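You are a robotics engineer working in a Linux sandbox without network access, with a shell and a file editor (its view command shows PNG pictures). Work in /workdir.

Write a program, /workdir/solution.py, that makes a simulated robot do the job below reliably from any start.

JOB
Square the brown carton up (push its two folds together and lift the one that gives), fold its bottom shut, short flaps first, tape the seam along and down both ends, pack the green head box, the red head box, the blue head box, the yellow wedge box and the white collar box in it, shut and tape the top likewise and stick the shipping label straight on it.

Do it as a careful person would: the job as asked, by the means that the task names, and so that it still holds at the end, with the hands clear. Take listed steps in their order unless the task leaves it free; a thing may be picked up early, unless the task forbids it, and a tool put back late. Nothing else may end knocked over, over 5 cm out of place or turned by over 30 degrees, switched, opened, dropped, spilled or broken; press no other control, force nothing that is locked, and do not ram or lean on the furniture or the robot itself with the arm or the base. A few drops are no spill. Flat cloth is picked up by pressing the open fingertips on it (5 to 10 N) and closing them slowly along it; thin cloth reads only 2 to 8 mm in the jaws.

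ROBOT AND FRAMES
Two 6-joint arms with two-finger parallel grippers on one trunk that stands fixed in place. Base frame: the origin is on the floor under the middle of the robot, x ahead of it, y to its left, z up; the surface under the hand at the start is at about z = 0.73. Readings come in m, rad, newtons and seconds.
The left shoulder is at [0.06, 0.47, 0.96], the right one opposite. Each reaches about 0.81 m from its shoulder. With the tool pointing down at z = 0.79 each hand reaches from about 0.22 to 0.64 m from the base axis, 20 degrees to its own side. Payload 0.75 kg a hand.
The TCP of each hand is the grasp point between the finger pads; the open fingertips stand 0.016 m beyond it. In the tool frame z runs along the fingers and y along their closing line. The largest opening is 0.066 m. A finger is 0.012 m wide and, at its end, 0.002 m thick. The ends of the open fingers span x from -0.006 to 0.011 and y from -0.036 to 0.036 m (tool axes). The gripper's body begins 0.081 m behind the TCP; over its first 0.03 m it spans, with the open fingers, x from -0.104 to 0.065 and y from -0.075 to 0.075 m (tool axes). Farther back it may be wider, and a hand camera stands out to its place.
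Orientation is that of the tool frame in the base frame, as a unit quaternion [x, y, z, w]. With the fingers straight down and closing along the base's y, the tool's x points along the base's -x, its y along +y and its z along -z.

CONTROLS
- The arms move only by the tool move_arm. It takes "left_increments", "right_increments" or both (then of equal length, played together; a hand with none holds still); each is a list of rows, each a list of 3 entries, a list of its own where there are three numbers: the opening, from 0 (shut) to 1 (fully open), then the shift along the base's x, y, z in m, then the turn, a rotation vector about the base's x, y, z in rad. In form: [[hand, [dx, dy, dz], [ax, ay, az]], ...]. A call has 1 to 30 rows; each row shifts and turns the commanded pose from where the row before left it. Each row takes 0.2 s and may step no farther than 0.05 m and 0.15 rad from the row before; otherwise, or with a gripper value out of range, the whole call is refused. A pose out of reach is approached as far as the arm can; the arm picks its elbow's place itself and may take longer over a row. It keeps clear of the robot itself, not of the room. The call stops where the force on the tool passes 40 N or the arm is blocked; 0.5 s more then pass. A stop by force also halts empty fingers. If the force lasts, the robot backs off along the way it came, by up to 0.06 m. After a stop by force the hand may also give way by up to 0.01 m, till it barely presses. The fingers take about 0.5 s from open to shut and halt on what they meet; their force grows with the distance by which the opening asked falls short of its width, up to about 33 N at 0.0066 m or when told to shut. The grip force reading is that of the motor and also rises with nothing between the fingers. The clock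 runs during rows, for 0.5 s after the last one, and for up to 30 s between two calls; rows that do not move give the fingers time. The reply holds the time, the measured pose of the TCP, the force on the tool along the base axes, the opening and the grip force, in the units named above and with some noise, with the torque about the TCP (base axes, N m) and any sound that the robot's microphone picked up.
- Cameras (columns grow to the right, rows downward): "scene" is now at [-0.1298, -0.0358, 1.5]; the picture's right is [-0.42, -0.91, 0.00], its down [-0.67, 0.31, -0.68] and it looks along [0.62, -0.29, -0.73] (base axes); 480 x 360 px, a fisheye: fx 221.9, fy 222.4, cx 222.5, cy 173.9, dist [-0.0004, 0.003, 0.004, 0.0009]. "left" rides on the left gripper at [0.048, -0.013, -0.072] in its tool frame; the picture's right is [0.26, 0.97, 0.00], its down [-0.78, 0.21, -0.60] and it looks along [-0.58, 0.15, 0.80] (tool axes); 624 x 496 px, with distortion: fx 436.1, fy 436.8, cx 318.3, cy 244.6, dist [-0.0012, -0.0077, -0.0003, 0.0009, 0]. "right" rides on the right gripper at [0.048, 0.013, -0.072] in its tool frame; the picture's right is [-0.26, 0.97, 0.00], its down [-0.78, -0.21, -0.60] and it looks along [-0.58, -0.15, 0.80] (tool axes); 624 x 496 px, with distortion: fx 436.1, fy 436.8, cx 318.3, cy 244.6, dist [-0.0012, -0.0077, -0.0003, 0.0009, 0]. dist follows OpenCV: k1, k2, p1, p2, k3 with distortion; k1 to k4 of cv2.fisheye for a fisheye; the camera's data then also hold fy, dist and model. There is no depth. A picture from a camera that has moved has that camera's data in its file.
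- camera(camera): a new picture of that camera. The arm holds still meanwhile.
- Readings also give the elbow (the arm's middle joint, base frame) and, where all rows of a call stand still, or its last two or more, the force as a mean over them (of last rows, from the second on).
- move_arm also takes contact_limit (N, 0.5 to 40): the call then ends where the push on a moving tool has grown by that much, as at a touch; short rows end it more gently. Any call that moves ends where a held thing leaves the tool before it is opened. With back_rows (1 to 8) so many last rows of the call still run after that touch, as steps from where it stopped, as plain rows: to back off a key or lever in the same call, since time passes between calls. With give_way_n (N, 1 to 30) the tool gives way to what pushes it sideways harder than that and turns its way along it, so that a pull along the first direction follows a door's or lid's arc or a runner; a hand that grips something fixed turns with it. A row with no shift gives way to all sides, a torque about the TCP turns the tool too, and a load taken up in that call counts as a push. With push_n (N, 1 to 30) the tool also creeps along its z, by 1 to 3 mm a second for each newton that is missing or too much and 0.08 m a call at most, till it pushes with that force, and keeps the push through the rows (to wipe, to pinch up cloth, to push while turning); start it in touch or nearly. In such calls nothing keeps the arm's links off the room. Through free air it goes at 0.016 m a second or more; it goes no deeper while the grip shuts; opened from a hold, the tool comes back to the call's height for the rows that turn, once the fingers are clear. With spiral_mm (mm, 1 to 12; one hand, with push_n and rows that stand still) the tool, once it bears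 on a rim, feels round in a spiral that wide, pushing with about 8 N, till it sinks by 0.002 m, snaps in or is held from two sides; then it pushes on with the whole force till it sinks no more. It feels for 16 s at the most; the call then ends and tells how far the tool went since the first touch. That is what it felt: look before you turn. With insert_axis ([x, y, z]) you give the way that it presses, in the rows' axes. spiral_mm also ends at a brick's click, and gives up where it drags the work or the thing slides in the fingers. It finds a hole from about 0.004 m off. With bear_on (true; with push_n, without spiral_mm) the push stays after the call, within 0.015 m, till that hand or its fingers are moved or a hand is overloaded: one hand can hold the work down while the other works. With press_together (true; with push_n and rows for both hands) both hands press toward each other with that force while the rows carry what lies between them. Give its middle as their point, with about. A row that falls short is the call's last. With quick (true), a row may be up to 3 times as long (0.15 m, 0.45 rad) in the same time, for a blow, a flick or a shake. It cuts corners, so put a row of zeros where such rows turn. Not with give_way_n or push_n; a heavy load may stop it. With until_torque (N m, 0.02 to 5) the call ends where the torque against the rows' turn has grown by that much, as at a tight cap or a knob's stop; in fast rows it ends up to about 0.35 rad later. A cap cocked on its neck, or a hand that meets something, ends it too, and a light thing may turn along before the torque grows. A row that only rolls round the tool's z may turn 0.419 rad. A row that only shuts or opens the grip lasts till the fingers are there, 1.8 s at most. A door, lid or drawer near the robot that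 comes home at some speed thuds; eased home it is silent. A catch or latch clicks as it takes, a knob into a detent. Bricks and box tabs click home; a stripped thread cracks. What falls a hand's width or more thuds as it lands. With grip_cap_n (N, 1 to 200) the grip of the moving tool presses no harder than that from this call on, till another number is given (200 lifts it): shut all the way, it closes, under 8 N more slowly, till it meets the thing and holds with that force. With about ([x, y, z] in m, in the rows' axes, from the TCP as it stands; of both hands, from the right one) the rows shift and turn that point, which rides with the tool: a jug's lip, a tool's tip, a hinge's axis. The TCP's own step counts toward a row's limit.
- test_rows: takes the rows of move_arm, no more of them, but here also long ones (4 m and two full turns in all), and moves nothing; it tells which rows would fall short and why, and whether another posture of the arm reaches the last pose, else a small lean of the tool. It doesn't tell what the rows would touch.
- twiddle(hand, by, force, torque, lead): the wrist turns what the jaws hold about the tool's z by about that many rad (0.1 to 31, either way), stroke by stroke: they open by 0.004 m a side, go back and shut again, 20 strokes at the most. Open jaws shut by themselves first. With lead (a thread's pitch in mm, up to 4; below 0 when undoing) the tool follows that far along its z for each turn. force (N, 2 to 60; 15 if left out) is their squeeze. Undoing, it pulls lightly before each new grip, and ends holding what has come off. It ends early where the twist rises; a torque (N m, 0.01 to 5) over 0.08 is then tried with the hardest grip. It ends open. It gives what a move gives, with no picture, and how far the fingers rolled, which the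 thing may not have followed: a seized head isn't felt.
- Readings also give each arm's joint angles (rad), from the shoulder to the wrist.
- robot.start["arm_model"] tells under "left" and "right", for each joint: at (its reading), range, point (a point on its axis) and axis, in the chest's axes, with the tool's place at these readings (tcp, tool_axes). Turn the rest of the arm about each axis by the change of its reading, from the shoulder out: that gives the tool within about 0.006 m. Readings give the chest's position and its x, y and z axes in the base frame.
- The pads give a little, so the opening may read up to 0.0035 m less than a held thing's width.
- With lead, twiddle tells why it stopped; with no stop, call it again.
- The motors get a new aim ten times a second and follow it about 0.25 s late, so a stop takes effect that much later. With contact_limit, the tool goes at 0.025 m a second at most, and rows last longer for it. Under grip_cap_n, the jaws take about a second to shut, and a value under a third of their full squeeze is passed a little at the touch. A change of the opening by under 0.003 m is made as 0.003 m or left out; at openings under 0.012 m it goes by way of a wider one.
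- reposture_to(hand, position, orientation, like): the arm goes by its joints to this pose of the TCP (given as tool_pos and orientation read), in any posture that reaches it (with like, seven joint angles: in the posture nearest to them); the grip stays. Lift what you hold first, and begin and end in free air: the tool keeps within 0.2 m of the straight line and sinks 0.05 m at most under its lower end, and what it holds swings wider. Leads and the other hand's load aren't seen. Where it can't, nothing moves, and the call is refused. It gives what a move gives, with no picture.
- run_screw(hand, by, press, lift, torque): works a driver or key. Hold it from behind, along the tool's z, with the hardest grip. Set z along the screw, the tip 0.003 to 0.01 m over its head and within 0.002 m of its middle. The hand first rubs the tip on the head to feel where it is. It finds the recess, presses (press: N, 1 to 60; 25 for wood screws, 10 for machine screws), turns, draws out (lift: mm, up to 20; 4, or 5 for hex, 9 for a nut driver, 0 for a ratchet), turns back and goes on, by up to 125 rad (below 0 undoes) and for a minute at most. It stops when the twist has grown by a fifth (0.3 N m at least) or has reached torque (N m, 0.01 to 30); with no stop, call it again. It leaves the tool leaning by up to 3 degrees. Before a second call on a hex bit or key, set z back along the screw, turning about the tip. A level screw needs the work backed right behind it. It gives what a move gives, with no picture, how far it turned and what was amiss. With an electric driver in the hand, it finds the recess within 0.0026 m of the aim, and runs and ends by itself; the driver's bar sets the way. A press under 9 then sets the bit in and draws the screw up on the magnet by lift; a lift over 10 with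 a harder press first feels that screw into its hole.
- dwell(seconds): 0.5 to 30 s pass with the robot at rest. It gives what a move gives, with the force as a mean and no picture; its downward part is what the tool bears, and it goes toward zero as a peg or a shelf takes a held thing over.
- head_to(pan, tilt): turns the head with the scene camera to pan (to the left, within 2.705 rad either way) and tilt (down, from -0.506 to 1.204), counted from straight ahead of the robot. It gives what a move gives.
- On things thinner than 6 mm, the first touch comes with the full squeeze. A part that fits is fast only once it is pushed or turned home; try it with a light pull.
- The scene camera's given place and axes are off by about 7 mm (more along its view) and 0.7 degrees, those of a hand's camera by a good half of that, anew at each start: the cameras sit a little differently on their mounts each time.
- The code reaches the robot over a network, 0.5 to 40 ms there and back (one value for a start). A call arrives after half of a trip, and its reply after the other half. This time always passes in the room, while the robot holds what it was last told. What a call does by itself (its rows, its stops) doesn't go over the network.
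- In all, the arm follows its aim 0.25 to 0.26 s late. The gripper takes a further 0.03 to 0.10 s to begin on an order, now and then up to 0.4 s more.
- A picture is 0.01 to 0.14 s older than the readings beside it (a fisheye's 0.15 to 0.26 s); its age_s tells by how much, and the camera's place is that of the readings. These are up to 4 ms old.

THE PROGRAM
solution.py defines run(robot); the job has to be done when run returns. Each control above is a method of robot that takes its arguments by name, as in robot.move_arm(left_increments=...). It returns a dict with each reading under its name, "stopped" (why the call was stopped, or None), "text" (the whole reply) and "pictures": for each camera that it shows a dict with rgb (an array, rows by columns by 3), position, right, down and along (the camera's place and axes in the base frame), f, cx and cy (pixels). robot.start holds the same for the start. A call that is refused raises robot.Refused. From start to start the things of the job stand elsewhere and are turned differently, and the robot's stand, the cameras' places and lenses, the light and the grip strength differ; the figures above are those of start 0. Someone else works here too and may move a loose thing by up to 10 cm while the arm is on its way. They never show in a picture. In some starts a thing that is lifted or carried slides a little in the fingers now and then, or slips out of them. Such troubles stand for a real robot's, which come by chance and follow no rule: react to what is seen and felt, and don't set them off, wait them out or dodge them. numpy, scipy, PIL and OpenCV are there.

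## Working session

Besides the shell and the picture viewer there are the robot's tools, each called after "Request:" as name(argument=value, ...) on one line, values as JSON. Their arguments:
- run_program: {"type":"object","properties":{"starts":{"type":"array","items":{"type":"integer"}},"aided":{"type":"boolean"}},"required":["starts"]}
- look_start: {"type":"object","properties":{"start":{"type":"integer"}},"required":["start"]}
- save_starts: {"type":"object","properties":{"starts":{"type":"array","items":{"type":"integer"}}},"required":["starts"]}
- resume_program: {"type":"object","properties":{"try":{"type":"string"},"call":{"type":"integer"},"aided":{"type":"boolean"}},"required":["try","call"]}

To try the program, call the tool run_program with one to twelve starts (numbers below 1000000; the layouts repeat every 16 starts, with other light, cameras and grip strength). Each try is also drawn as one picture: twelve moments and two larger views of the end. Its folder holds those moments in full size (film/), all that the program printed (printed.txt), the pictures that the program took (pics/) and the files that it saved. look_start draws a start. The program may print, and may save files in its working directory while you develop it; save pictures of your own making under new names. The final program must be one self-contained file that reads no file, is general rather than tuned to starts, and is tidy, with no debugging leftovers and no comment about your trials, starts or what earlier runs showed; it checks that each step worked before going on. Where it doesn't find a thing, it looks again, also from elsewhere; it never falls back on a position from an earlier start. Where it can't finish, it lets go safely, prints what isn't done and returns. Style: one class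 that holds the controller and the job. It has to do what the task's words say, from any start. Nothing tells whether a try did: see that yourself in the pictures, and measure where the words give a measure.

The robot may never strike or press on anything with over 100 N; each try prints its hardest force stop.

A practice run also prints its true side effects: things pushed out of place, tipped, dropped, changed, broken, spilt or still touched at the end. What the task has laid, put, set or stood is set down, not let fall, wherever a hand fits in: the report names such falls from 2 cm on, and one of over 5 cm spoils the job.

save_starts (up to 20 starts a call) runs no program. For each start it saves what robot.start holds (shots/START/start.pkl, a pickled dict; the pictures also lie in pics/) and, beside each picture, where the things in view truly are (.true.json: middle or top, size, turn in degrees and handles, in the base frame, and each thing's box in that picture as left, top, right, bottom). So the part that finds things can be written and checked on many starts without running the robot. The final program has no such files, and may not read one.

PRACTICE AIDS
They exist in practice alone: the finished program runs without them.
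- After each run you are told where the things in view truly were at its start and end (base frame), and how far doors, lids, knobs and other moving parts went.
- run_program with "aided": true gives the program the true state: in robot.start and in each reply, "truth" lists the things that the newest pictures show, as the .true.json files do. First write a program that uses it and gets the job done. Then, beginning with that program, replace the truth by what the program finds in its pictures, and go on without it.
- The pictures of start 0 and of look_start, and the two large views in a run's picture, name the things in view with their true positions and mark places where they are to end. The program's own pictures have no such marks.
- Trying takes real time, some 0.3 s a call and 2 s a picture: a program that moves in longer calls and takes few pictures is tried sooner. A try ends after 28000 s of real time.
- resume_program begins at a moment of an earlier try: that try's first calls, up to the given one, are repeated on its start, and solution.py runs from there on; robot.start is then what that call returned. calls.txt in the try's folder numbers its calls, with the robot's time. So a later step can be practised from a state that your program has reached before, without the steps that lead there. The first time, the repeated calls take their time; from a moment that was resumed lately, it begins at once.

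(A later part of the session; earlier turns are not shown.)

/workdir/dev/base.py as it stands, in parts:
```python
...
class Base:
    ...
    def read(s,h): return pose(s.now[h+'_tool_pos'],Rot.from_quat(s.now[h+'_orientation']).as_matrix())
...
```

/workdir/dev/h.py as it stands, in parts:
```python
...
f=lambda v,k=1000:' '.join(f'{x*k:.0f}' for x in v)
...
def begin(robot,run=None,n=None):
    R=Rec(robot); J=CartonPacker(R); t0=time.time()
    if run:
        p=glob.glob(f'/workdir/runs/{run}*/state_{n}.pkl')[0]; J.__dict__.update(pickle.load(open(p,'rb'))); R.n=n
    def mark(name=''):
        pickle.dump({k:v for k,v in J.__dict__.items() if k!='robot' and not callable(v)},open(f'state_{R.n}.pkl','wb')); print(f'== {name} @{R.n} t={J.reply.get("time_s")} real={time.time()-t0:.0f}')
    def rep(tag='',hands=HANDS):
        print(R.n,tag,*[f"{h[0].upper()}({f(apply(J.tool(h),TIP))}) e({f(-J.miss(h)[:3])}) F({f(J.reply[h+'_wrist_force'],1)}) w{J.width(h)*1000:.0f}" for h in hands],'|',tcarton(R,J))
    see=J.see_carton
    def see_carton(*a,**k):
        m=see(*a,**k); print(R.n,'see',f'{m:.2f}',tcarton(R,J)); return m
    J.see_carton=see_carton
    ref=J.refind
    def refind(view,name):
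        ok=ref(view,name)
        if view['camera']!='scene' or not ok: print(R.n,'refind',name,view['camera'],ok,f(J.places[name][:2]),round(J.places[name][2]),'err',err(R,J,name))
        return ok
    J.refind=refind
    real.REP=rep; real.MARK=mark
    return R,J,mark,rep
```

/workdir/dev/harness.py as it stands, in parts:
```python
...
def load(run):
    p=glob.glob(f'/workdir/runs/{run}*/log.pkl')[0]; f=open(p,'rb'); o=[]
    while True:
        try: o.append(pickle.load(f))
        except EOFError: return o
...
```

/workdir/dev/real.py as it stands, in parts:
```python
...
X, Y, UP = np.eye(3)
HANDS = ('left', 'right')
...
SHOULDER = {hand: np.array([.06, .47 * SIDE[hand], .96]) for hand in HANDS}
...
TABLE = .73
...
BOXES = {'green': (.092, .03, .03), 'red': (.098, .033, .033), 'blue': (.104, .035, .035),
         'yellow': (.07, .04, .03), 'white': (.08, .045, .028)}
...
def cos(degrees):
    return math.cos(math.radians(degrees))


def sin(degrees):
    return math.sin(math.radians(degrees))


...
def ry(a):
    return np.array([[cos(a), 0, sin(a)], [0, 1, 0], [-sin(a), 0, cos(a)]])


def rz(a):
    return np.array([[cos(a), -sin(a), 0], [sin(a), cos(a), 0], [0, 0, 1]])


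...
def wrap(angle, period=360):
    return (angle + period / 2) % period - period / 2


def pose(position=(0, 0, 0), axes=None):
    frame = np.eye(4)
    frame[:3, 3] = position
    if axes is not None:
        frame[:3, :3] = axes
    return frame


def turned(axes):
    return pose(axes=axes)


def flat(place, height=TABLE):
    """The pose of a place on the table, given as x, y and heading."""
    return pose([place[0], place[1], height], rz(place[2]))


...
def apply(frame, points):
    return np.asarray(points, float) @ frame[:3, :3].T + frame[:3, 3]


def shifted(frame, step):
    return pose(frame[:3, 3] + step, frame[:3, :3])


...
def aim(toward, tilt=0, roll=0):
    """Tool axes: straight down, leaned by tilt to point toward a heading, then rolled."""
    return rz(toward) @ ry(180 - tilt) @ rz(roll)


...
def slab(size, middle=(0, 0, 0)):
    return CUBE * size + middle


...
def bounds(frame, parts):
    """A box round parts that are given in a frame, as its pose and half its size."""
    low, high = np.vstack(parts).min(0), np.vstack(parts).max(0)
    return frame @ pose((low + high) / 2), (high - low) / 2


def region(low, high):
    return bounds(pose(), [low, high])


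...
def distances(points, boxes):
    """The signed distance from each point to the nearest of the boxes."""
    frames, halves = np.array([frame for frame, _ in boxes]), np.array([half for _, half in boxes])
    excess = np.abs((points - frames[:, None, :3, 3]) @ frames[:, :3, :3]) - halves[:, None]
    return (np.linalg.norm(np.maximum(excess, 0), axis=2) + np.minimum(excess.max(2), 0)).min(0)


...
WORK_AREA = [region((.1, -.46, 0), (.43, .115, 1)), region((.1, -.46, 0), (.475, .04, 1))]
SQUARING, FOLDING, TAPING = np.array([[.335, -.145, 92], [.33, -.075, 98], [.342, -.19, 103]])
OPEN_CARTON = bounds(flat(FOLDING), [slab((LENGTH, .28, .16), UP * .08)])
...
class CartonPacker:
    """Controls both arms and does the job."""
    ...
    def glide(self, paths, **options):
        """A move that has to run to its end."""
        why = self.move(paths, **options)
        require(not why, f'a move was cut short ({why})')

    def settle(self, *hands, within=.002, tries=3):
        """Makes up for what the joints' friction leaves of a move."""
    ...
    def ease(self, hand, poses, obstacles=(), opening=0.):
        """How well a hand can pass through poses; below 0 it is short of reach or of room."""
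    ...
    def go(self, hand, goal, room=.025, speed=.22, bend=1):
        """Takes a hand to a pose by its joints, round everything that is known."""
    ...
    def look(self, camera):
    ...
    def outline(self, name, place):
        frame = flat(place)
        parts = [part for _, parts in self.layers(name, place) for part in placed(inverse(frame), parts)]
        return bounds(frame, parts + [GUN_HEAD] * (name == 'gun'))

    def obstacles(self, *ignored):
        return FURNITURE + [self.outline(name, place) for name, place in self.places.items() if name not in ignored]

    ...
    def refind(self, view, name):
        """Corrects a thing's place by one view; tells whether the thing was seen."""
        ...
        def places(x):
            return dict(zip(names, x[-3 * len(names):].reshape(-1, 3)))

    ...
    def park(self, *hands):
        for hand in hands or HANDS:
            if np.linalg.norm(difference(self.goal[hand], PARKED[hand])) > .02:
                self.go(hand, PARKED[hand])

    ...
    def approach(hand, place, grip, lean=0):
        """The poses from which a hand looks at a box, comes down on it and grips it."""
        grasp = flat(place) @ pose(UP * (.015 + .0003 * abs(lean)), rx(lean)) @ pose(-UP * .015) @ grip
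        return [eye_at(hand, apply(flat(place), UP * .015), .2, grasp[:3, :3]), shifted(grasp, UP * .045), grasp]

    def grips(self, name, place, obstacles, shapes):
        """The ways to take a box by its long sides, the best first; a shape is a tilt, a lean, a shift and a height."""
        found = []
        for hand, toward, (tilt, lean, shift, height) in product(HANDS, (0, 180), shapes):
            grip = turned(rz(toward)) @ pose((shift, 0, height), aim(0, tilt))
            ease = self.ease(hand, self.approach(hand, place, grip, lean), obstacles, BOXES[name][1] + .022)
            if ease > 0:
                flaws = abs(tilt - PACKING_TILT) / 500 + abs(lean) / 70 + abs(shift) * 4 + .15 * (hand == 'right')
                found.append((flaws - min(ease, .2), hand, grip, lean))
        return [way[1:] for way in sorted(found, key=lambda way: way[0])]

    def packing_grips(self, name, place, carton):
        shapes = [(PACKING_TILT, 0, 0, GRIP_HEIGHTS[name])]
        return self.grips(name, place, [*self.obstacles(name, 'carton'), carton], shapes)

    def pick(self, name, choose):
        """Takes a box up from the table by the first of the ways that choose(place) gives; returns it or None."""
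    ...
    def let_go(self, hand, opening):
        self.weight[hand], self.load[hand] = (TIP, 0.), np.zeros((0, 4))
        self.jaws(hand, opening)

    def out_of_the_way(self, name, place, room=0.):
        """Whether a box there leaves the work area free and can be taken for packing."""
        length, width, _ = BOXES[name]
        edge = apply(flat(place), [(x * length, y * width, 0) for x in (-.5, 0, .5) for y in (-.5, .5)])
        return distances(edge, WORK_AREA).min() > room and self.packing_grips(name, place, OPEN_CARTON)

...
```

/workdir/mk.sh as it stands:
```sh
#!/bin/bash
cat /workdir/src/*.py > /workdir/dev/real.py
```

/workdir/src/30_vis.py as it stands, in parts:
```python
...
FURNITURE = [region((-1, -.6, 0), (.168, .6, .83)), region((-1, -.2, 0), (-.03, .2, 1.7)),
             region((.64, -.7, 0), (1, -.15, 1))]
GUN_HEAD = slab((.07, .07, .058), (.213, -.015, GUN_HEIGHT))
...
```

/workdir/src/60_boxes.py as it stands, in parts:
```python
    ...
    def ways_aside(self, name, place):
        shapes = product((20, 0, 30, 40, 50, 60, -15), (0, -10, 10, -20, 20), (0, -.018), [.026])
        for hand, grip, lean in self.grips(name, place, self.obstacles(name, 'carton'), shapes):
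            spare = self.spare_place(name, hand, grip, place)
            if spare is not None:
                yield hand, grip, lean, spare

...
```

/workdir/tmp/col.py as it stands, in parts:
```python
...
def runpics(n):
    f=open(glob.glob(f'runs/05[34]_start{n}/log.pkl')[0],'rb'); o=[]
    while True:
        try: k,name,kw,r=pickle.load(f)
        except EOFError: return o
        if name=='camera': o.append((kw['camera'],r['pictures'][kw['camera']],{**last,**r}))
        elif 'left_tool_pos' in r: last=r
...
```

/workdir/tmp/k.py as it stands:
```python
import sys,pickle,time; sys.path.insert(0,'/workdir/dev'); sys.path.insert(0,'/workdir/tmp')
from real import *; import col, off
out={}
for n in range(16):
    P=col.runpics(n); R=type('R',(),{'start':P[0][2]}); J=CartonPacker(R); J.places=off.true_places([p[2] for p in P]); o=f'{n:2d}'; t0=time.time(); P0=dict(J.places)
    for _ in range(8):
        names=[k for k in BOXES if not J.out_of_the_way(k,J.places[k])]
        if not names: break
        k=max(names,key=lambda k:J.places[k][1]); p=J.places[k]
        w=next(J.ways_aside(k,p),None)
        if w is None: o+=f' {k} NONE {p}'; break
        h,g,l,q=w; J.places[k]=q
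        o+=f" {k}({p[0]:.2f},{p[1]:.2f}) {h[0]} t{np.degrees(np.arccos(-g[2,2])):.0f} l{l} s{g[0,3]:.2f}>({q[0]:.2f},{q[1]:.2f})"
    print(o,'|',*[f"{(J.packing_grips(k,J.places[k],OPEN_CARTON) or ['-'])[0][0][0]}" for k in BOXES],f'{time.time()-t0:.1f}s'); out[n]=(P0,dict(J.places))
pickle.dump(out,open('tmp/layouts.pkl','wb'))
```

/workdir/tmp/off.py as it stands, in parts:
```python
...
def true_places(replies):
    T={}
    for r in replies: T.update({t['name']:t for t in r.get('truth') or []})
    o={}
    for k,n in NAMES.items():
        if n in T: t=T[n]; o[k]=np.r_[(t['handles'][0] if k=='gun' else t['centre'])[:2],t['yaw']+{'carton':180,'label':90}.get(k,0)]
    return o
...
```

```bash
cd /workdir && python3 - <<'P'
import sys; sys.path.insert(0,'dev'); sys.path.insert(0,'tmp')
import col
for n in range(16):
    T={}
    for p in col.runpics(n): T.update({t['name']:t for t in p[2].get('truth') or []})
    t=T.get('carton leaflet'); g=T['red tape gun']; f=T.get('label feeder')
    print(n,t and (t['centre'],t['size'],t['yaw'],t['tilt']),g['handles'][0],g['yaw'],f and (f['centre'][:2],f['yaw']))
print(list(T))
P
```

```text
0 ([0.764, -0.385, 0.863], [0.42, 0.193, 0.265], -90.0, 0) [0.32, -0.584, 0.759] 10.0 ([0.611, -0.045], -90.0)
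1 ([0.707, -0.37, 0.863], [0.42, 0.193, 0.265], -87.0, 0) [0.302, -0.529, 0.759] 2.0 ([0.599, -0.05], -110.0)
2 ([0.712, -0.42, 0.863], [0.42, 0.193, 0.265], -89.0, 0) [0.341, -0.662, 0.759] 22.0 ([0.601, -0.071], -120.0)
3 ([0.734, -0.436, 0.863], [0.42, 0.193, 0.265], -92.0, 0) [0.347, -0.628, 0.759] -8.0 ([0.597, -0.084], -121.0)
4 ([0.73, -0.501, 0.863], [0.42, 0.193, 0.265], -91.0, 0) [0.36, -0.709, 0.759] 22.0 ([0.606, -0.181], -99.0)
5 None [0.4, -0.65, 0.759] 17.0 ([0.611, -0.103], -70.0)
6 None [0.34, -0.686, 0.759] 5.0 ([0.639, -0.144], -129.0)
7 ([0.719, -0.413, 0.863], [0.42, 0.193, 0.265], -87.0, 0) [0.312, -0.588, 0.759] -4.0 ([0.616, -0.059], -79.0)
8 None [0.336, -0.657, 0.759] 20.0 ([0.579, -0.186], -88.0)
9 ([0.714, -0.385, 0.863], [0.42, 0.193, 0.265], -90.0, 0) [0.27, -0.584, 0.759] 10.0 ([0.561, -0.045], -90.0)
10 ([0.762, -0.426, 0.863], [0.42, 0.193, 0.265], -90.0, 0) [0.334, -0.561, 0.759] -12.0 ([0.592, -0.029], -126.0)
11 None [0.32, -0.634, 0.759] 10.0 ([0.611, -0.095], -90.0)
12 None [0.32, -0.584, 0.759] 10.0 ([0.611, -0.045], -90.0)
13 None [0.32, -0.534, 0.759] 10.0 ([0.611, 0.005], -90.0)
14 None [0.36, -0.727, 0.759] 29.0 ([0.65, -0.118], -89.0)
15 ([0.743, -0.324, 0.863], [0.42, 0.193, 0.265], -96.0, 0) [0.324, -0.538, 0.759] 9.0 ([0.641, 0.085], -64.0)
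['brown carton', 'green head box', 'brown carton inside', 'red head box', 'blue head box', 'yellow wedge box', 'white collar box', 'shipping label', 'red tape gun', 'brown carton right wall', 'brown carton right top flap', 'brown carton back wall', 'brown carton back bottom flap', 'brown carton back top flap', 'brown carton left wall', 'brown carton left top flap', 'brown carton left bottom flap', 'brown carton front top flap', 'brown carton front bottom flap', 'carton leaflet', 'brown carton right bottom flap', 'label feeder']
```

```bash
cd /workdir && python3 - <<'P'
p='src/30_vis.py'; s=open(p).read()
s=s.replace("""             region((.64, -.7, 0), (1, -.15, 1))]""","""             bounds(pose((.63, -.42, TABLE), ry(17)), [slab((.2, .58, .28), (.1, 0, .14))])]  # the last holds the leaflet""")
open(p,'w').write(s)
p='src/60_boxes.py'; s=open(p).read()
s=s.replace("(20, 0, 30, 40, 50, 60, -15)","(20, 0, 30, 40, 50, -15, -30)")
open(p,'w').write(s)
P
./mk.sh; python3 tmp/k.py | tail -3
```

```text
13 yellow(0.58,0.13) l t20 l-10 s0.00>(0.59,0.13) red(0.46,0.11) l t20 l0 s0.00>(0.44,0.31) | l l l l l 0.3s
14 blue(0.28,0.16) l t0 l0 s0.00>(0.29,0.16) red(0.37,0.04) l t20 l0 s0.00>(0.47,0.13) white(0.53,-0.02) r t30 l0 s0.00>(0.56,-0.35) green(0.26,-0.08) l t20 l0 s0.00>(0.26,0.25) yellow NONE [  0.6  -0.2 149. ] | l l l - r 15.9s
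15 yellow(0.41,0.15) l t0 l0 s0.00>(0.41,0.16) green(0.39,0.06) l t20 l0 s0.00>(0.53,0.19) white(0.52,-0.17) r t20 l0 s0.00>(0.53,-0.20) | l l l l r 0.5s
```

```bash
cd /workdir && cat > tmp/g.py <<'P'
import sys,pickle,time; sys.path.insert(0,'/workdir/dev'); sys.path.insert(0,'/workdir/tmp')
from real import *; import col, off
n=14; P=col.runpics(n); R=type('R',(),{'start':P[0][2]}); J=CartonPacker(R); J.places=pickle.load(open('tmp/layouts.pkl','rb'))[n][1]; print(J.places)
k='yellow'; p=J.places[k]; ob=J.obstacles(k,'carton')
for toward in (0,180):
  for tilt in (-30,-15,0,20,30,40,50):
    for lean in (-20,-10,0,10,20):
        grip=turned(rz(toward))@pose((0,0,.026),aim(0,tilt)); A=J.approach('right',p,grip,lean)
        e=[J.ease('right',[a]) for a in A]
        if min(e)>0: print(toward,tilt,lean,np.round(e,2),[np.round([J.ease('right',[a],[o],.062)/30 for o in (ob[2],J.outline('label',J.places['label']))],3) for a in A])
P
python3 tmp/g.py
```

```text
{'green': array([   0.3,    0.2, -150. ]), 'red': array([  0.5,   0.1, -30. ]), 'blue': array([0.3, 0.2, 0. ]), 'yellow': array([  0.6,  -0.2, 149. ]), 'white': array([  0.6,  -0.3, -90. ]), 'label': array([ 0.6, -0.1,  1. ]), 'carton': array([ 0.4, -0.2, 88. ]), 'gun': array([ 0.4, -0.7, 29. ])}
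0 -30 -20 [0.1 0.2 0.1] [array([0., 0.]), array([0., 0.]), array([0., 0.])]
0 -30 -10 [0.4 0.4 0.3] [array([0., 0.]), array([0., 0.]), array([0., 0.])]
0 -30 0 [0.5 0.4 0.3] [array([0., 0.]), array([0., 0.]), array([ 0., -0.])]
0 -30 10 [0.4 0.3 0.2] [array([0., 0.]), array([0., 0.]), array([ 0., -0.])]
0 -30 20 [0.2 0.2 0.1] [array([0., 0.]), array([ 0., -0.]), array([ 0., -0.])]
0 -15 -20 [0.3 0.2 0.1] [array([0., 0.]), array([0., 0.]), array([0., 0.])]
0 -15 -10 [0.5 0.5 0.4] [array([0., 0.]), array([0., 0.]), array([0., 0.])]
0 -15 0 [0.4 0.4 0.3] [array([0., 0.]), array([0., 0.]), array([ 0., -0.])]
0 -15 10 [0.2 0.3 0.2] [array([0., 0.]), array([0., 0.]), array([ 0., -0.])]
0 0 -20 [0.4 0.5 0.4] [array([0., 0.]), array([0., 0.]), array([0., 0.])]
0 0 -10 [0.4 0.4 0.3] [array([0., 0.]), array([0., 0.]), array([0., 0.])]
0 0 0 [0.2 0.3 0.2] [array([0., 0.]), array([0., 0.]), array([ 0., -0.])]
0 20 -20 [0.1 0.3 0.2] [array([-0.,  0.]), array([0., 0.]), array([0., 0.])]
180 -30 -20 [0.3 0.2 0.1] [array([0., 0.]), array([-0.,  0.]), array([-0.,  0.])]
180 -15 -20 [0.5 0.3 0.3] [array([0., 0.]), array([0., 0.]), array([-0.,  0.])]
180 -15 -10 [0.4 0.3 0.2] [array([0., 0.]), array([0., 0.]), array([-0.,  0.])]
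180 -15 0 [0.3 0.1 0.1] [array([0., 0.]), array([-0.,  0.]), array([-0.,  0.])]
180 0 -20 [0.4 0.5 0.4] [array([0., 0.]), array([0., 0.]), array([0., 0.])]
180 0 -10 [0.6 0.4 0.3] [array([0., 0.]), array([0., 0.]), array([0., 0.])]
180 0 0 [0.4 0.3 0.2] [array([0., 0.]), array([0., 0.]), array([ 0., -0.])]
180 0 10 [0.2 0.1 0.1] [array([0., 0.]), array([0., 0.]), array([ 0., -0.])]
180 20 -20 [0.2 0.2 0.1] [array([0., 0.]), array([0., 0.]), array([0., 0.])]
180 20 -10 [0.4 0.4 0.3] [array([0., 0.]), array([0., 0.]), array([0., 0.])]
180 20 0 [0.5 0.4 0.3] [array([0., 0.]), array([0., 0.]), array([ 0., -0.])]
180 20 10 [0.3 0.3 0.2] [array([0., 0.]), array([0., 0.]), array([ 0., -0.])]
180 20 20 [0.1 0.1 0.1] [array([0., 0.]), array([ 0., -0.]), array([ 0., -0.])]
180 30 -20 [0.2 0.2 0.1] [array([0., 0.]), array([0., 0.]), array([0., 0.])]
180 30 -10 [0.4 0.4 0.3] [array([0., 0.]), array([0., 0.]), array([0., 0.])]
180 30 0 [0.4 0.4 0.3] [array([0., 0.]), array([0., 0.]), array([ 0., -0.])]
180 30 10 [0.3 0.3 0.2] [array([0., 0.]), array([0., 0.]), array([ 0., -0.])]
180 30 20 [0.1 0.2 0.1] [array([0., 0.]), array([ 0., -0.]), array([ 0., -0.])]
180 40 -20 [0.3 0.3 0.3] [array([0., 0.]), array([0., 0.]), array([0., 0.])]
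180 40 -10 [0.4 0.4 0.3] [array([0., 0.]), array([0., 0.]), array([0., 0.])]
180 40 0 [0.3 0.4 0.3] [array([0., 0.]), array([0., 0.]), array([ 0., -0.])]
180 40 10 [0.2 0.3 0.2] [array([0., 0.]), array([0., 0.]), array([ 0., -0.])]
180 40 20 [0.1 0.2 0.1] [array([0., 0.]), array([ 0., -0.]), array([ 0., -0.])]
180 50 -20 [0.2 0.3 0.2] [array([0., 0.]), array([0., 0.]), array([0., 0.])]
180 50 -10 [0.3 0.4 0.3] [array([0., 0.]), array([0., 0.]), array([0., 0.])]
180 50 0 [0.2 0.4 0.2] [array([0., 0.]), array([0., 0.]), array([0., 0.])]
180 50 10 [0.2 0.3 0.2] [array([0., 0.]), array([ 0., -0.]), array([ 0., -0.])]
180 50 20 [0.1 0.2 0.1] [array([0., 0.]), array([ 0., -0.]), array([ 0., -0.])]
```

```bash
cd /workdir && python3 - <<'P'
p='src/60_boxes.py'; s=open(p).read()
i=s.index('    def out_of_the_way'); 
s=s[:i]+'''    def in_the_way(self, name):
        length, width, _ = BOXES[name]
        edge = [(x * length, y * width, 0) for x in (-.5, 0, .5) for y in (-.5, .5)]
        return distances(apply(flat(self.places[name]), edge), WORK_AREA).min() < 0

    def ways_aside(self, name, place):
        """Ways to take a box, each with the nearest free place from which it can be packed."""
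        length, width, _ = BOXES[name]
        others = self.obstacles(name)
        spares = np.mgrid[.23:.6:.025, -.44:.46:.025, -180:180:30].reshape(3, -1).T
        along = np.column_stack([np.cos(np.radians(spares[:, 2])), np.sin(np.radians(spares[:, 2])), 0 * spares[:, 2]])
        spines = [spares * [1, 1, 0] + UP * (TABLE + .005) + along * (length - width) * k for k in (-.5, 0, .5)]
        spares = spares[np.all([(distances(points, others) > .055) & (distances(points, WORK_AREA) > .035)
                                for points in spines], axis=0)]
        spares = spares[np.argsort(np.hypot(*(spares - place)[:, :2].T) + np.abs(wrap(spares[:, 2] - place[2])) / 3000)]
        shapes = product((20, 0, 30, 40, 50, -15, -30), (0, -10, 10, -20, 20), (0, -.018), [.026])
        for hand, grip, lean in self.grips(name, place, self.obstacles(name, 'carton'), shapes)[:20]:
            for spare in spares[np.linalg.norm(spares[:, :2] - SHOULDER[hand][:2], axis=1) < .7]:
                if (self.ease(hand, self.approach(hand, spare, grip), others, width + .022) > .1
                        and self.packing_grips(name, spare, .1)):
                    yield hand, grip, lean, spare
                    break

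    def set_aside(self, name):
        """Moves a box to a better place; tells whether there was a way to."""
        way = self.pick(name, lambda place: self.ways_aside(name, place))
        if way is None:
            return False
        hand, grip, _, spare = way
        del self.places[name]
        down = flat(spare) @ grip
        self.go(hand, shifted(down, UP * .055), room=.012)
        self.glide({hand: shifted(down, UP * .012)}, speed=.1)
        self.settle(hand, within=.004, tries=1)
        self.glide({hand: shifted(down, -UP * .002)}, speed=.04)
        self.let_go(hand, BOXES[name][1] + .024)
        self.places[name] = spare
        self.glide({hand: shifted(down, UP * .06)})
        return True

    def clear_work_area(self):
        for _ in range(3):
            for name in sorted(BOXES, key=lambda name: -self.places[name][1]):
                if self.in_the_way(name) or not self.packing_grips(name, self.places[name], .02):
                    self.set_aside(name)
            view = self.look('scene')
            for name in BOXES:
                self.refind(view, name)
            if not any(map(self.in_the_way, BOXES)):
                return
        raise RuntimeError('the work area could not be cleared')
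'''
s=s.replace('''    def grips(self, name, place, obstacles, shapes):''','''    def grips(self, name, place, obstacles, shapes, least=0.):''').replace("            if ease > 0:\n","            if ease > least:\n")
s=s.replace('''    def packing_grips(self, name, place, carton):''','''    def packing_grips(self, name, place, least=0.):''').replace("'carton'), carton], shapes)","'carton'), OPEN_CARTON], shapes, least)")
s=s.replace('''                    self.set_aside(name)
            view = self.look('scene')''','''                    self.set_aside(name)
            self.park()
            view = self.look('scene')''')
open(p,'w').write(s)
P
cat > tmp/k.py <<'P'
import sys,pickle,time; sys.path.insert(0,'/workdir/dev'); sys.path.insert(0,'/workdir/tmp')
from real import *; import col, off
np.set_printoptions(precision=3)
out={}
for n in range(16):
    P=col.runpics(n); R=type('R',(),{'start':P[0][2]}); J=CartonPacker(R); J.places=off.true_places([p[2] for p in P]); o=f'{n:2d}'; t0=time.time(); P0=dict(J.places)
    for stage in (0,1):
      for k in sorted(BOXES,key=lambda k:-J.places[k][1]):
        p=J.places[k]
        if not(J.in_the_way(k) or not J.packing_grips(k,p,.02)): continue
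        w=next(J.ways_aside(k,p),None)
        if w is None: o+=f' {k} NONE {p}'; continue
        h,g,l,q=w; J.places[k]=q
        o+=f" {k}({p[0]:.2f},{p[1]:.2f}) {h[0]} t{np.degrees(np.arccos(-g[2,2])):.0f} l{l} s{g[0,3]:.2f}>({q[0]:.2f},{q[1]:.2f})"
      if stage==0: out[n]=(P0,dict(J.places)); J.lying=False; J.corner=90; J.lower+=90; J.upper=np.array([-47,0,-47,0]); J.places['carton']=FOLDING
    print(o,'|',*[f"{(J.packing_grips(k,J.places[k]) or ['-'])[0][0][0]}" for k in BOXES],f'{time.time()-t0:.1f}s')
pickle.dump(out,open('tmp/layouts.pkl','wb'))
P
./mk.sh; python3 tmp/k.py
```

```text
 0 yellow(0.62,0.07) l t30 l10 s0.02>(0.56,0.29) | l l l l l 0.2s
 1 green(0.56,0.11) l t20 l10 s0.00>(0.56,0.11) red(0.26,0.10) l t20 l0 s0.00>(0.33,0.18) yellow(0.43,0.09) l t20 l0 s0.00>(0.46,0.16) | l l l l l 0.6s
 2 yellow(0.35,0.13) l t20 l0 s0.00>(0.31,0.21) red(0.25,0.10) l t20 l0 s0.00>(0.26,0.29) white(0.39,0.04) l t20 l0 s0.00>(0.48,0.11) green(0.28,-0.02) l t0 l0 s0.00>(0.53,0.18) | l l l l l 0.8s
 3 red(0.27,0.14) l t20 l0 s0.00>(0.28,0.16) blue(0.41,0.13) l t20 l0 s0.00>(0.43,0.18) yellow(0.51,0.06) l t30 l0 s0.00>(0.48,0.26) green(0.25,0.00) l t20 l0 s0.00>(0.26,0.24) | l l l l l 0.7s
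 4 red(0.41,0.12) l t20 l0 s0.00>(0.33,0.18) blue(0.27,-0.03) l t20 l0 s0.00>(0.26,0.26) yellow(0.45,-0.07) r t20 l0 s0.00>(0.56,-0.39) | l l l r l 0.5s
 5 yellow(0.34,0.16) l t0 l0 s0.00>(0.35,0.18) white(0.33,0.06) l t0 l0 s0.00>(0.26,0.16) red(0.47,0.06) l t20 l0 s0.00>(0.58,0.26) | l l l l l 0.3s
 6 blue(0.33,0.14) l t20 l0 s0.00>(0.33,0.16) yellow(0.44,0.06) l t20 l0 s0.00>(0.53,0.09) green(0.40,-0.03) l t30 l0 s0.00>(0.58,0.18) red(0.27,-0.08) r t20 l0 s0.00>(0.56,-0.44) | l r l l l 0.5s
 7 blue(0.33,0.33) l t0 l0 s0.00>(0.33,0.34) yellow(0.34,0.10) l t0 l0 s0.00>(0.33,0.16) white(0.47,0.09) l t0 l0 s0.00>(0.48,0.11) | l l l l l 0.5s
 8 red(0.39,0.08) l t0 l0 s0.00>(0.31,0.16) blue(0.44,-0.01) l t20 l10 s0.00>(0.51,0.26) green(0.26,-0.04) l t20 l0 s0.00>(0.26,0.26) | l l l l l 0.6s
 9 yellow(0.29,0.03) l t20 l0 s0.00>(0.26,0.29) | l l l l l 0.2s
10 green(0.35,0.13) l t0 l0 s0.00>(0.35,0.16) red(0.23,0.08) l t0 l10 s0.00>(0.26,0.21) blue(0.43,0.04) l t20 l0 s0.00>(0.48,0.11) | l l l l l 0.5s
11 green(0.27,0.14) l t20 l0 s0.00>(0.28,0.16) white(0.49,0.09) l t20 l0 s-0.02>(0.56,0.09) yellow(0.37,0.08) l t20 l0 s0.00>(0.28,0.26) | l l l l l 0.6s
12 green(0.28,0.00) l t0 l0 s0.00>(0.48,0.11) | l l l l l 0.2s
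13 yellow(0.58,0.13) l t20 l-10 s0.00>(0.58,0.14) red(0.46,0.11) l t20 l0 s0.00>(0.46,0.31) | l l l l l 0.3s
14 blue(0.28,0.16) l t0 l0 s0.00>(0.28,0.16) red(0.37,0.04) l t20 l0 s0.00>(0.48,0.11) white(0.53,-0.02) r t30 l0 s0.00>(0.56,-0.36) green(0.26,-0.08) l t20 l0 s0.00>(0.26,0.24) yellow NONE [  0.55   -0.235 149.   ] yellow(0.55,-0.23) r t30 l0 s0.02>(0.53,-0.24) | l l l r r 1.0s
15 yellow(0.41,0.15) l t0 l0 s0.00>(0.41,0.16) green(0.39,0.06) l t20 l0 s0.00>(0.53,0.18) white(0.52,-0.17) r t20 l0 s0.00>(0.53,-0.19) | l l l l r 0.5s
```

Request:
run_program(starts=[4,14,1,5], aided=true)

```text
start 4: the program ran to its end; ended at 158 s after 90 calls; force stops 0; side effects: none; picture: runs/055_start4/film.png
truly, at the start (base frame, m): brown carton middle [0.398, -0.289, 0.732], turned -117.0 degrees; green head box middle [0.53, 0.081, 0.745], turned -59.0 degrees; brown carton inside top [0.361, -0.27, 0.808], turned -117.0 degrees; red head box middle [0.414, 0.121, 0.746], turned -84.0 degrees; blue head box middle [0.274, -0.026, 0.747], turned 46.0 degrees; yellow wedge box middle [0.453, -0.068, 0.745], turned 75.0 degrees; white collar box middle [0.43, 0.236, 0.744], turned 114.0 degrees; shipping label middle [0.58, -0.177, 0.805], turned -99.0 degrees; brown carton left wall middle [0.414, -0.258, 0.738], turned to 2.0 degrees (shut 90.0, open 0.0); brown carton left bottom flap middle [0.341, -0.22, 0.738], turned to 0.0 degrees (shut 90.0, open 0.0); brown carton front bottom flap middle [0.321, -0.25, 0.732], turned to 0.0 degrees (shut 90.0, open 0.0); brown carton left top flap middle [0.487, -0.295, 0.738], turned to 0.0 degrees (shut 90.0, open 0.0); brown carton front top flap middle [0.475, -0.328, 0.732], turned to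 0.0 degrees (shut 90.0, open 0.0); brown carton back wall middle [0.33, -0.422, 0.741], turned to 178.0 degrees (shut 90.0, open 0.0); brown carton back bottom flap middle [0.253, -0.383, 0.741], turned to 0.0 degrees (shut 90.0, open 0.0); brown carton back top flap middle [0.407, -0.462, 0.741], turned to 0.0 degrees (shut 90.0, open 0.0)
truly, at the end (base frame, m): green head box middle [0.532, 0.09, 0.745], turned -59.0 degrees; brown carton inside top [0.361, -0.27, 0.808], turned -117.0 degrees; red head box middle [0.33, 0.186, 0.746], turned -90.0 degrees; blue head box middle [0.255, 0.259, 0.747], turned 61.0 degrees; yellow wedge box middle [0.563, -0.362, 0.745], turned 61.0 degrees; white collar box middle [0.43, 0.236, 0.744], turned 114.0 degrees; shipping label middle [0.58, -0.177, 0.805], turned -99.0 degrees; red tape gun middle [0.441, -0.658, 0.759], turned 22.0 degrees; brown carton right bottom flap middle [0.241, -0.416, 0.734], turned to -0.0 degrees (shut 90.0, open 0.0); brown carton back top flap middle [0.407, -0.462, 0.741], turned to 0.0 degrees (shut 90.0, open 0.0); brown carton back wall middle [0.33, -0.422, 0.741], turned to 178.0 degrees (shut 90.0, open 0.0); brown carton back bottom flap middle [0.253, -0.383, 0.741], turned to 0.0 degrees (shut 90.0, open 0.0)
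truly, parts that move: brown carton left wall turns from 90 (shut) to 0 (open) degrees: 2 at the start, 2 to 2 on the way, 2 at the end; brown carton left bottom flap turns from 90 (shut) to 0 (open) degrees: 0 at the start, 0 to 0 on the way, 0 at the end; brown carton front bottom flap turns from 90 (shut) to 0 (open) degrees: 0 at the start, 0 to 0 on the way, 0 at the end; brown carton left top flap turns from 90 (shut) to 0 (open) degrees: 0 at the start, 0 to 0 on the way, 0 at the end; brown carton front top flap turns from 90 (shut) to 0 (open) degrees: 0 at the start, 0 to 0 on the way, 0 at the end; brown carton back wall turns from 90 (shut) to 0 (open) degrees: 178 at the start, 178 to 178 on the way, 178 at the end; brown carton back bottom flap turns from 90 (shut) to 0 (open) degrees: 0 at the start, 0 to 0 on the way, 0 at the end; brown carton back top flap turns from 90 (shut) to 0 (open) degrees: 0 at the start, 0 to 0 on the way, 0 at the end
gre(-3,0,-0) red(-3,2,-1) blu(-5,3,-1) yel(-3,1,5) whi(-2,3,-2) lab(-2,-2,-1) car(-7,1,-1) gun(-11,1,-1)
== survey @27 t=61.8 real=110
30 refind red left True 411 119 95 err -3,-2,-1
45 refind green left True 528 79 121 err -2,-2,-0
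59 refind blue left True 270 -23 45 err -4,3,-1
75 refind yellow right True 449 -70 74 err -4,-2,-1
gre(528 92|-4,2,-1) red(328 189|-2,3,-0) blu(255 263|-0,4,-1) yel(556 -364|-7,-2,-2) whi(429 239|-1,3,-1) lab(578 -179|-2,-2,-1) car(391 -288|?) gun(349 -708|-11,1,-1)
== clear @90 t=157.3 real=218
                                                                                                                                                                                                                                                                                                                                                                                                                                                                                                                                                                                                                                                                                                                                                                                                                                                                                                                                                                                                                                                                                                                                                                                                                                                                                                                                                                                                                                                                                                                                                            .

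start 14: the program ran to its end; ended at 138 s after 76 calls; force stops 0; side effects: none; picture: runs/055_start14/film.png
truly, at the start (base frame, m): brown carton middle [0.38, -0.224, 0.732], turned -92.0 degrees; green head box middle [0.263, -0.078, 0.745], turned -140.0 degrees; brown carton inside top [0.338, -0.223, 0.808], turned -92.0 degrees; red head box middle [0.374, 0.037, 0.746], turned -33.0 degrees; blue head box middle [0.284, 0.162, 0.747], turned -77.0 degrees; yellow wedge box middle [0.55, -0.235, 0.745], turned 149.0 degrees; white collar box middle [0.525, -0.018, 0.744], turned -154.0 degrees; shipping label middle [0.624, -0.118, 0.805], turned -89.0 degrees; brown carton back wall middle [0.376, -0.374, 0.741], turned to 178.0 degrees (shut 90.0, open 0.0); brown carton back bottom flap middle [0.29, -0.371, 0.741], turned to 0.0 degrees (shut 90.0, open 0.0); brown carton back top flap middle [0.462, -0.376, 0.741], turned to 0.0 degrees (shut 90.0, open 0.0); brown carton front bottom flap middle [0.294, -0.222, 0.732], turned to 0.0 degrees (shut 90.0, open 0.0); brown carton front top flap middle [0.467, -0.226, 0.732], turned to 0.0 degrees (shut 90.0, open 0.0); brown carton left wall middle [0.381, -0.189, 0.738], turned to 2.0 degrees (shut 90.0, open 0.0); brown carton left bottom flap middle [0.299, -0.187, 0.738], turned to 0.0 degrees (shut 90.0, open 0.0); brown carton left top flap middle [0.464, -0.191, 0.738], turned to 0.0 degrees (shut 90.0, open 0.0)
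truly, at the end (base frame, m): brown carton middle [0.38, -0.224, 0.732], turned -92.0 degrees; green head box middle [0.374, 0.183, 0.745], turned -90.0 degrees; brown carton inside top [0.338, -0.223, 0.808], turned -92.0 degrees; red head box middle [0.474, 0.11, 0.746], turned -60.0 degrees; blue head box middle [0.298, 0.178, 0.747], turned -91.0 degrees; yellow wedge box middle [0.55, -0.235, 0.745], turned 149.0 degrees; white collar box middle [0.525, -0.018, 0.744], turned -154.0 degrees; shipping label middle [0.624, -0.118, 0.805], turned -89.0 degrees; red tape gun middle [0.433, -0.666, 0.759], turned 29.0 degrees
truly, parts that move: brown carton back wall turns from 90 (shut) to 0 (open) degrees: 178 at the start, 178 to 178 on the way, 178 at the end; brown carton back bottom flap turns from 90 (shut) to 0 (open) degrees: 0 at the start, 0 to 0 on the way, 0 at the end; brown carton back top flap turns from 90 (shut) to 0 (open) degrees: 0 at the start, 0 to 0 on the way, 0 at the end; brown carton front bottom flap turns from 90 (shut) to 0 (open) degrees: 0 at the start, 0 to 0 on the way, 0 at the end; brown carton front top flap turns from 90 (shut) to 0 (open) degrees: 0 at the start, 0 to 0 on the way, 0 at the end; brown carton left wall turns from 90 (shut) to 0 (open) degrees: 2 at the start, 2 to 2 on the way, 2 at the end; brown carton left bottom flap turns from 90 (shut) to 0 (open) degrees: 0 at the start, 0 to 0 on the way, 0 at the end; brown carton left top flap turns from 90 (shut) to 0 (open) degrees: 0 at the start, 0 to 0 on the way, 0 at the end
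gre(4,3,-1) red(6,2,1) blu(4,3,-0) yel(9,3,4) whi(8,2,-3) lab(10,3,1) car(7,2,0) gun(8,3,1)
== survey @27 t=60.9 real=110
30 refind blue left True 291 165 103 err 7,3,0
45 refind red left True 381 39 147 err 7,2,-0
60 refind green left True 268 -75 40 err 5,3,-0
gre(380 186|6,3,-1) red(480 113|6,3,0) blu(303 183|5,5,0) yel(558 -231|8,4,4) whi(533 -16|8,2,-3) lab(634 -115|10,3,1) car(387 -222|7,2,0) gun(368 -724|8,3,1)
== clear @76 t=137.3 real=196
                                                                                                                                                                                                                                                                                                                                                                                                                                                                                                                                                                                                                                                                                                                                                                                                                                                                                                                                                                                                                                                                                                                                                                                                                                                                                                                                                                                                                                                                                                                                                            .

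start 1: the program ran to its end; ended at 119 s after 70 calls; force stops 0; side effects: none; picture: runs/055_start1/film.png
truly, at the start (base frame, m): brown carton middle [0.399, -0.112, 0.732], turned -81.0 degrees; green head box middle [0.565, 0.11, 0.745], turned -137.0 degrees; brown carton inside top [0.357, -0.118, 0.808], turned -81.0 degrees; red head box middle [0.257, 0.096, 0.746], turned 177.0 degrees; blue head box middle [0.283, 0.256, 0.747], turned -116.0 degrees; yellow wedge box middle [0.432, 0.091, 0.745], turned -81.0 degrees; white collar box middle [0.49, 0.265, 0.744], turned -105.0 degrees; shipping label middle [0.575, -0.041, 0.805], turned -110.0 degrees; brown carton back wall middle [0.423, -0.26, 0.741], turned to 178.0 degrees (shut 90.0, open 0.0); brown carton back bottom flap middle [0.338, -0.273, 0.741], turned to 0.0 degrees (shut 90.0, open 0.0); brown carton front bottom flap middle [0.314, -0.125, 0.732], turned to 0.0 degrees (shut 90.0, open 0.0); brown carton left wall middle [0.393, -0.077, 0.738], turned to 2.0 degrees (shut 90.0, open 0.0); brown carton left bottom flap middle [0.312, -0.09, 0.738], turned to 0.0 degrees (shut 90.0, open 0.0); brown carton back top flap middle [0.508, -0.246, 0.741], turned to 0.0 degrees (shut 90.0, open 0.0); brown carton front top flap middle [0.484, -0.098, 0.732], turned to 0.0 degrees (shut 90.0, open 0.0); brown carton left top flap middle [0.475, -0.064, 0.738], turned to 0.0 degrees (shut 90.0, open 0.0)
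truly, at the end (base frame, m): green head box middle [0.565, 0.11, 0.745], turned -137.0 degrees; brown carton inside top [0.357, -0.118, 0.808], turned -81.0 degrees; red head box middle [0.257, 0.096, 0.746], turned 177.0 degrees; blue head box middle [0.283, 0.256, 0.747], turned -116.0 degrees; yellow wedge box middle [0.432, 0.091, 0.745], turned -81.0 degrees; white collar box middle [0.49, 0.265, 0.744], turned -105.0 degrees; shipping label middle [0.575, -0.041, 0.805], turned -110.0 degrees; label feeder middle [0.599, -0.05, 0.767], turned -110.0 degrees; brown carton left top flap middle [0.475, -0.064, 0.738], turned to 0.0 degrees (shut 90.0, open 0.0); brown carton front top flap middle [0.484, -0.098, 0.732], turned to 0.0 degrees (shut 90.0, open 0.0); brown carton left wall middle [0.393, -0.077, 0.738], turned to 2.0 degrees (shut 90.0, open 0.0); brown carton left bottom flap middle [0.312, -0.09, 0.738], turned to 0.0 degrees (shut 90.0, open 0.0); brown carton front bottom flap middle [0.314, -0.125, 0.732], turned to 0.0 degrees (shut 90.0, open 0.0); brown carton back top flap middle [0.508, -0.246, 0.741], turned to 0.0 degrees (shut 90.0, open 0.0); brown carton back wall middle [0.423, -0.26, 0.741], turned to 178.0 degrees (shut 90.0, open 0.0); red tape gun middle [0.395, -0.509, 0.759], turned 2.0 degrees
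truly, parts that move: brown carton back wall turns from 90 (shut) to 0 (open) degrees: 178 at the start, 178 to 178 on the way, 178 at the end; brown carton back bottom flap turns from 90 (shut) to 0 (open) degrees: 0 at the start, 0 to 0 on the way, 0 at the end; brown carton front bottom flap turns from 90 (shut) to 0 (open) degrees: 0 at the start, 0 to 0 on the way, 0 at the end; brown carton left wall turns from 90 (shut) to 0 (open) degrees: 2 at the start, 2 to 2 on the way, 2 at the end; brown carton left bottom flap turns from 90 (shut) to 0 (open) degrees: 0 at the start, 0 to 0 on the way, 0 at the end; brown carton back top flap turns from 90 (shut) to 0 (open) degrees: 0 at the start, 0 to 0 on the way, 0 at the end; brown carton front top flap turns from 90 (shut) to 0 (open) degrees: 0 at the start, 0 to 0 on the way, 0 at the end; brown carton left top flap turns from 90 (shut) to 0 (open) degrees: 0 at the start, 0 to 0 on the way, 0 at the end
gre(5,0,-0) red(1,2,2) blu(4,2,-1) yel(7,0,-1) whi(7,2,-0) lab(9,-4,1) car(4,0,-0) gun(2,-0,-1)
== survey @27 t=61.7 real=110
30 refind green left True 568 107 43 err 3,-3,-0
37 refind green left True 568 107 43 err 3,-3,-0
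44 refind green left True 568 107 43 err 3,-3,-0
51 refind green left True 568 107 43 err 3,-3,-0
58 refind green left True 568 107 43 err 3,-3,-0
65 refind green left True 568 107 43 err 3,-3,-0
FAILED RuntimeError('the green box could not be picked up') ['run:5', 'clear_work_area:1076', 'set_aside:1057', 'pick:1026']
                                                                                                                                                                                                                                                                                                                                                                                                                                                                                                                                                                                                                                                                                                                                                                                                                                                                                                                                                                                                                                                                                                                                                                                                                                                                                                                                                                                                                                                                                                                                                            .

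start 5: the program ran to its end; ended at 132 s after 76 calls; force stops 0; side effects: none; picture: runs/055_start5/film.png
truly, at the start (base frame, m): brown carton middle [0.325, -0.204, 0.732], turned -66.0 degrees; green head box middle [0.533, 0.154, 0.745], turned -99.0 degrees; brown carton inside top [0.286, -0.221, 0.808], turned -66.0 degrees; red head box middle [0.471, 0.058, 0.746], turned -2.0 degrees; blue head box middle [0.446, 0.26, 0.747], turned -57.0 degrees; yellow wedge box middle [0.343, 0.164, 0.745], turned 123.0 degrees; white collar box middle [0.334, 0.063, 0.744], turned 112.0 degrees; shipping label middle [0.587, -0.112, 0.805], turned -70.0 degrees; brown carton left wall middle [0.31, -0.172, 0.738], turned to 2.0 degrees (shut 90.0, open 0.0); brown carton left top flap middle [0.386, -0.138, 0.738], turned to 0.0 degrees (shut 90.0, open 0.0); brown carton front top flap middle [0.404, -0.168, 0.732], turned to 0.0 degrees (shut 90.0, open 0.0); brown carton left bottom flap middle [0.235, -0.205, 0.738], turned to 0.0 degrees (shut 90.0, open 0.0); brown carton back wall middle [0.386, -0.341, 0.741], turned to 178.0 degrees (shut 90.0, open 0.0); brown carton back top flap middle [0.465, -0.305, 0.741], turned to 0.0 degrees (shut 90.0, open 0.0); brown carton back bottom flap middle [0.307, -0.376, 0.741], turned to 0.0 degrees (shut 90.0, open 0.0); label feeder middle [0.611, -0.103, 0.767], turned -70.0 degrees
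truly, at the end (base frame, m): green head box middle [0.533, 0.154, 0.745], turned -99.0 degrees; brown carton inside top [0.286, -0.221, 0.808], turned -66.0 degrees; red head box middle [0.577, 0.266, 0.746], turned 1.0 degrees; blue head box middle [0.446, 0.26, 0.747], turned -57.0 degrees; yellow wedge box middle [0.354, 0.186, 0.745], turned 90.0 degrees; white collar box middle [0.251, 0.162, 0.744], turned -180.0 degrees; shipping label middle [0.587, -0.112, 0.805], turned -70.0 degrees; red tape gun middle [0.485, -0.607, 0.759], turned 17.0 degrees
truly, parts that move: brown carton left wall turns from 90 (shut) to 0 (open) degrees: 2 at the start, 2 to 2 on the way, 2 at the end; brown carton left top flap turns from 90 (shut) to 0 (open) degrees: 0 at the start, 0 to 0 on the way, 0 at the end; brown carton front top flap turns from 90 (shut) to 0 (open) degrees: 0 at the start, 0 to 0 on the way, 0 at the end; brown carton left bottom flap turns from 90 (shut) to 0 (open) degrees: 0 at the start, 0 to 0 on the way, 0 at the end; brown carton back wall turns from 90 (shut) to 0 (open) degrees: 178 at the start, 178 to 178 on the way, 178 at the end; brown carton back top flap turns from 90 (shut) to 0 (open) degrees: 0 at the start, 0 to 0 on the way, 0 at the end; brown carton back bottom flap turns from 90 (shut) to 0 (open) degrees: 0 at the start, 0 to 0 on the way, 0 at the end; brown carton front bottom flap turns from 90 (shut) to 0 (open) degrees: 0 at the start, 0 to 0 on the way, 0 at the end
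gre(3,2,-0) red(4,1,2) blu(2,2,1) yel(3,2,-1) whi(4,0,1) lab(13,4,-3) car(2,-1,-0) gun(4,1,-0)
== survey @27 t=61.4 real=107
30 refind yellow left True 343 164 122 err 0,0,-1
44 refind white left True 335 63 111 err 1,-0,-1
60 refind red left True 471 55 -2 err -0,-3,0
gre(536 156|3,2,-1) red(582 269|5,3,0) blu(448 262|2,2,2) yel(357 188|3,2,0) whi(254 164|3,2,1) lab(600 -108|13,4,-3) car(327 -205|?) gun(404 -649|4,1,-0)
== clear @76 t=131.4 real=186
                                                                                                                                                                                                                                                                                                                                                                                                                                                                                                                                                                                                                                                                                                                                                                                                                                                                                                                                                                                                                                                                                                                                                                                                                                                                                                                                                                                                                                                                                                                                                            .
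```

```bash
cd /workdir && cat > tmp/lg.py <<'P'
import sys; sys.path.insert(0,'/workdir/dev')
from h import *
a,b=int(sys.argv[2]),int(sys.argv[3])
for n,name,kw,r in load(sys.argv[1]):
    if a<=n<=b:
        hs=[h for h in HANDS if h+'_increments' in kw or kw.get('hand')==h]
        print(n,name[:6],kw.get('camera',''),r.get('time_s',''),*[f"{h[0]} rows{len(kw.get(h+'_increments',[]))} p({f(r[h+'_tool_pos'])}) F({f(r[h+'_wrist_force'],1)}) w{r[h+'_width']*1000:.1f} g{r[h+'_grip_force']:.0f} q({f(np.delete(r[h+'_joint angles'],2),57.3)})" for h in hs],(r.get('stopped') or '')[:60],r.get('heard',''))
P
python3 tmp/lg.py 055_start1/ 28 38 2>&1 | tail -12; sed -i "s#glob.glob(f'/workdir/runs/{run}\*/log.pkl')\[0\]#sorted(glob.glob(f'/workdir/runs/{run}*/log.pkl'),key=len)[0]#" dev/harness.py; sed -i "s#glob.glob(f'/workdir/runs/{run}\*/state_{n}.pkl')\[0\]#sorted(glob.glob(f'/workdir/runs/{run}*/state_{n}.pkl'),key=len)[0]#" dev/h.py;  python3 tmp/lg.py 055_start1 28 38
```

```text
Traceback (most recent call last):
  File "/workdir/tmp/lg.py", line 4, in <module>
    for n,name,kw,r in load(sys.argv[1]):
                       ~~~~^^^^^^^^^^^^^
  File "/workdir/dev/harness.py", line 34, in load
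    p=glob.glob(f'/workdir/runs/{run}*/log.pkl')[0]; f=open(p,'rb'); o=[]
      ~~~~~~~~~~~~~~~~~~~~~~~~~~~~~~~~~~~~~~~~~~^^^
IndexError: list index out of range
28 move_a  76.4 r rows1 p(218 -701 1054) F(-0 0 -0) w65.9 g0 q(-55 -15 107 -1 88 -8)  
29 move_a  81.1 l rows19 p(501 56 799) F(-5 6 1) w65.9 g0 q(49 60 43 -19 72 102)  
30 camera left   
31 move_a  82.6 l rows4 p(560 121 784) F(7 -6 -3) w54.0 g0 q(41 60 46 -19 66 95)  
32 move_a  83.3 l rows1 p(560 119 791) F(-2 -1 -2) w54.0 g0 q(40 60 46 -18 67 94)  
33 move_a  84.1 l rows1 p(566 118 800) F(3 -4 -2) w54.0 g0 q(40 59 45 -18 67 94)  
34 move_a  85.2 l rows3 p(570 114 777) F(0 -2 2) w54.0 g0 q(40 61 47 -19 61 96)  
35 move_a  86.1 l rows2 p(565 119 799) F(-0 -0 -2) w54.0 g0 q(40 59 46 -18 66 94)  
36 move_a  87.7 l rows4 p(499 50 800) F(-3 3 1) w65.9 g0 q(50 61 42 -20 72 103)  
37 camera left   
38 move_a  89.2 l rows4 p(561 122 784) F(8 -6 -2) w54.0 g0 q(40 60 46 -19 66 95)  
```

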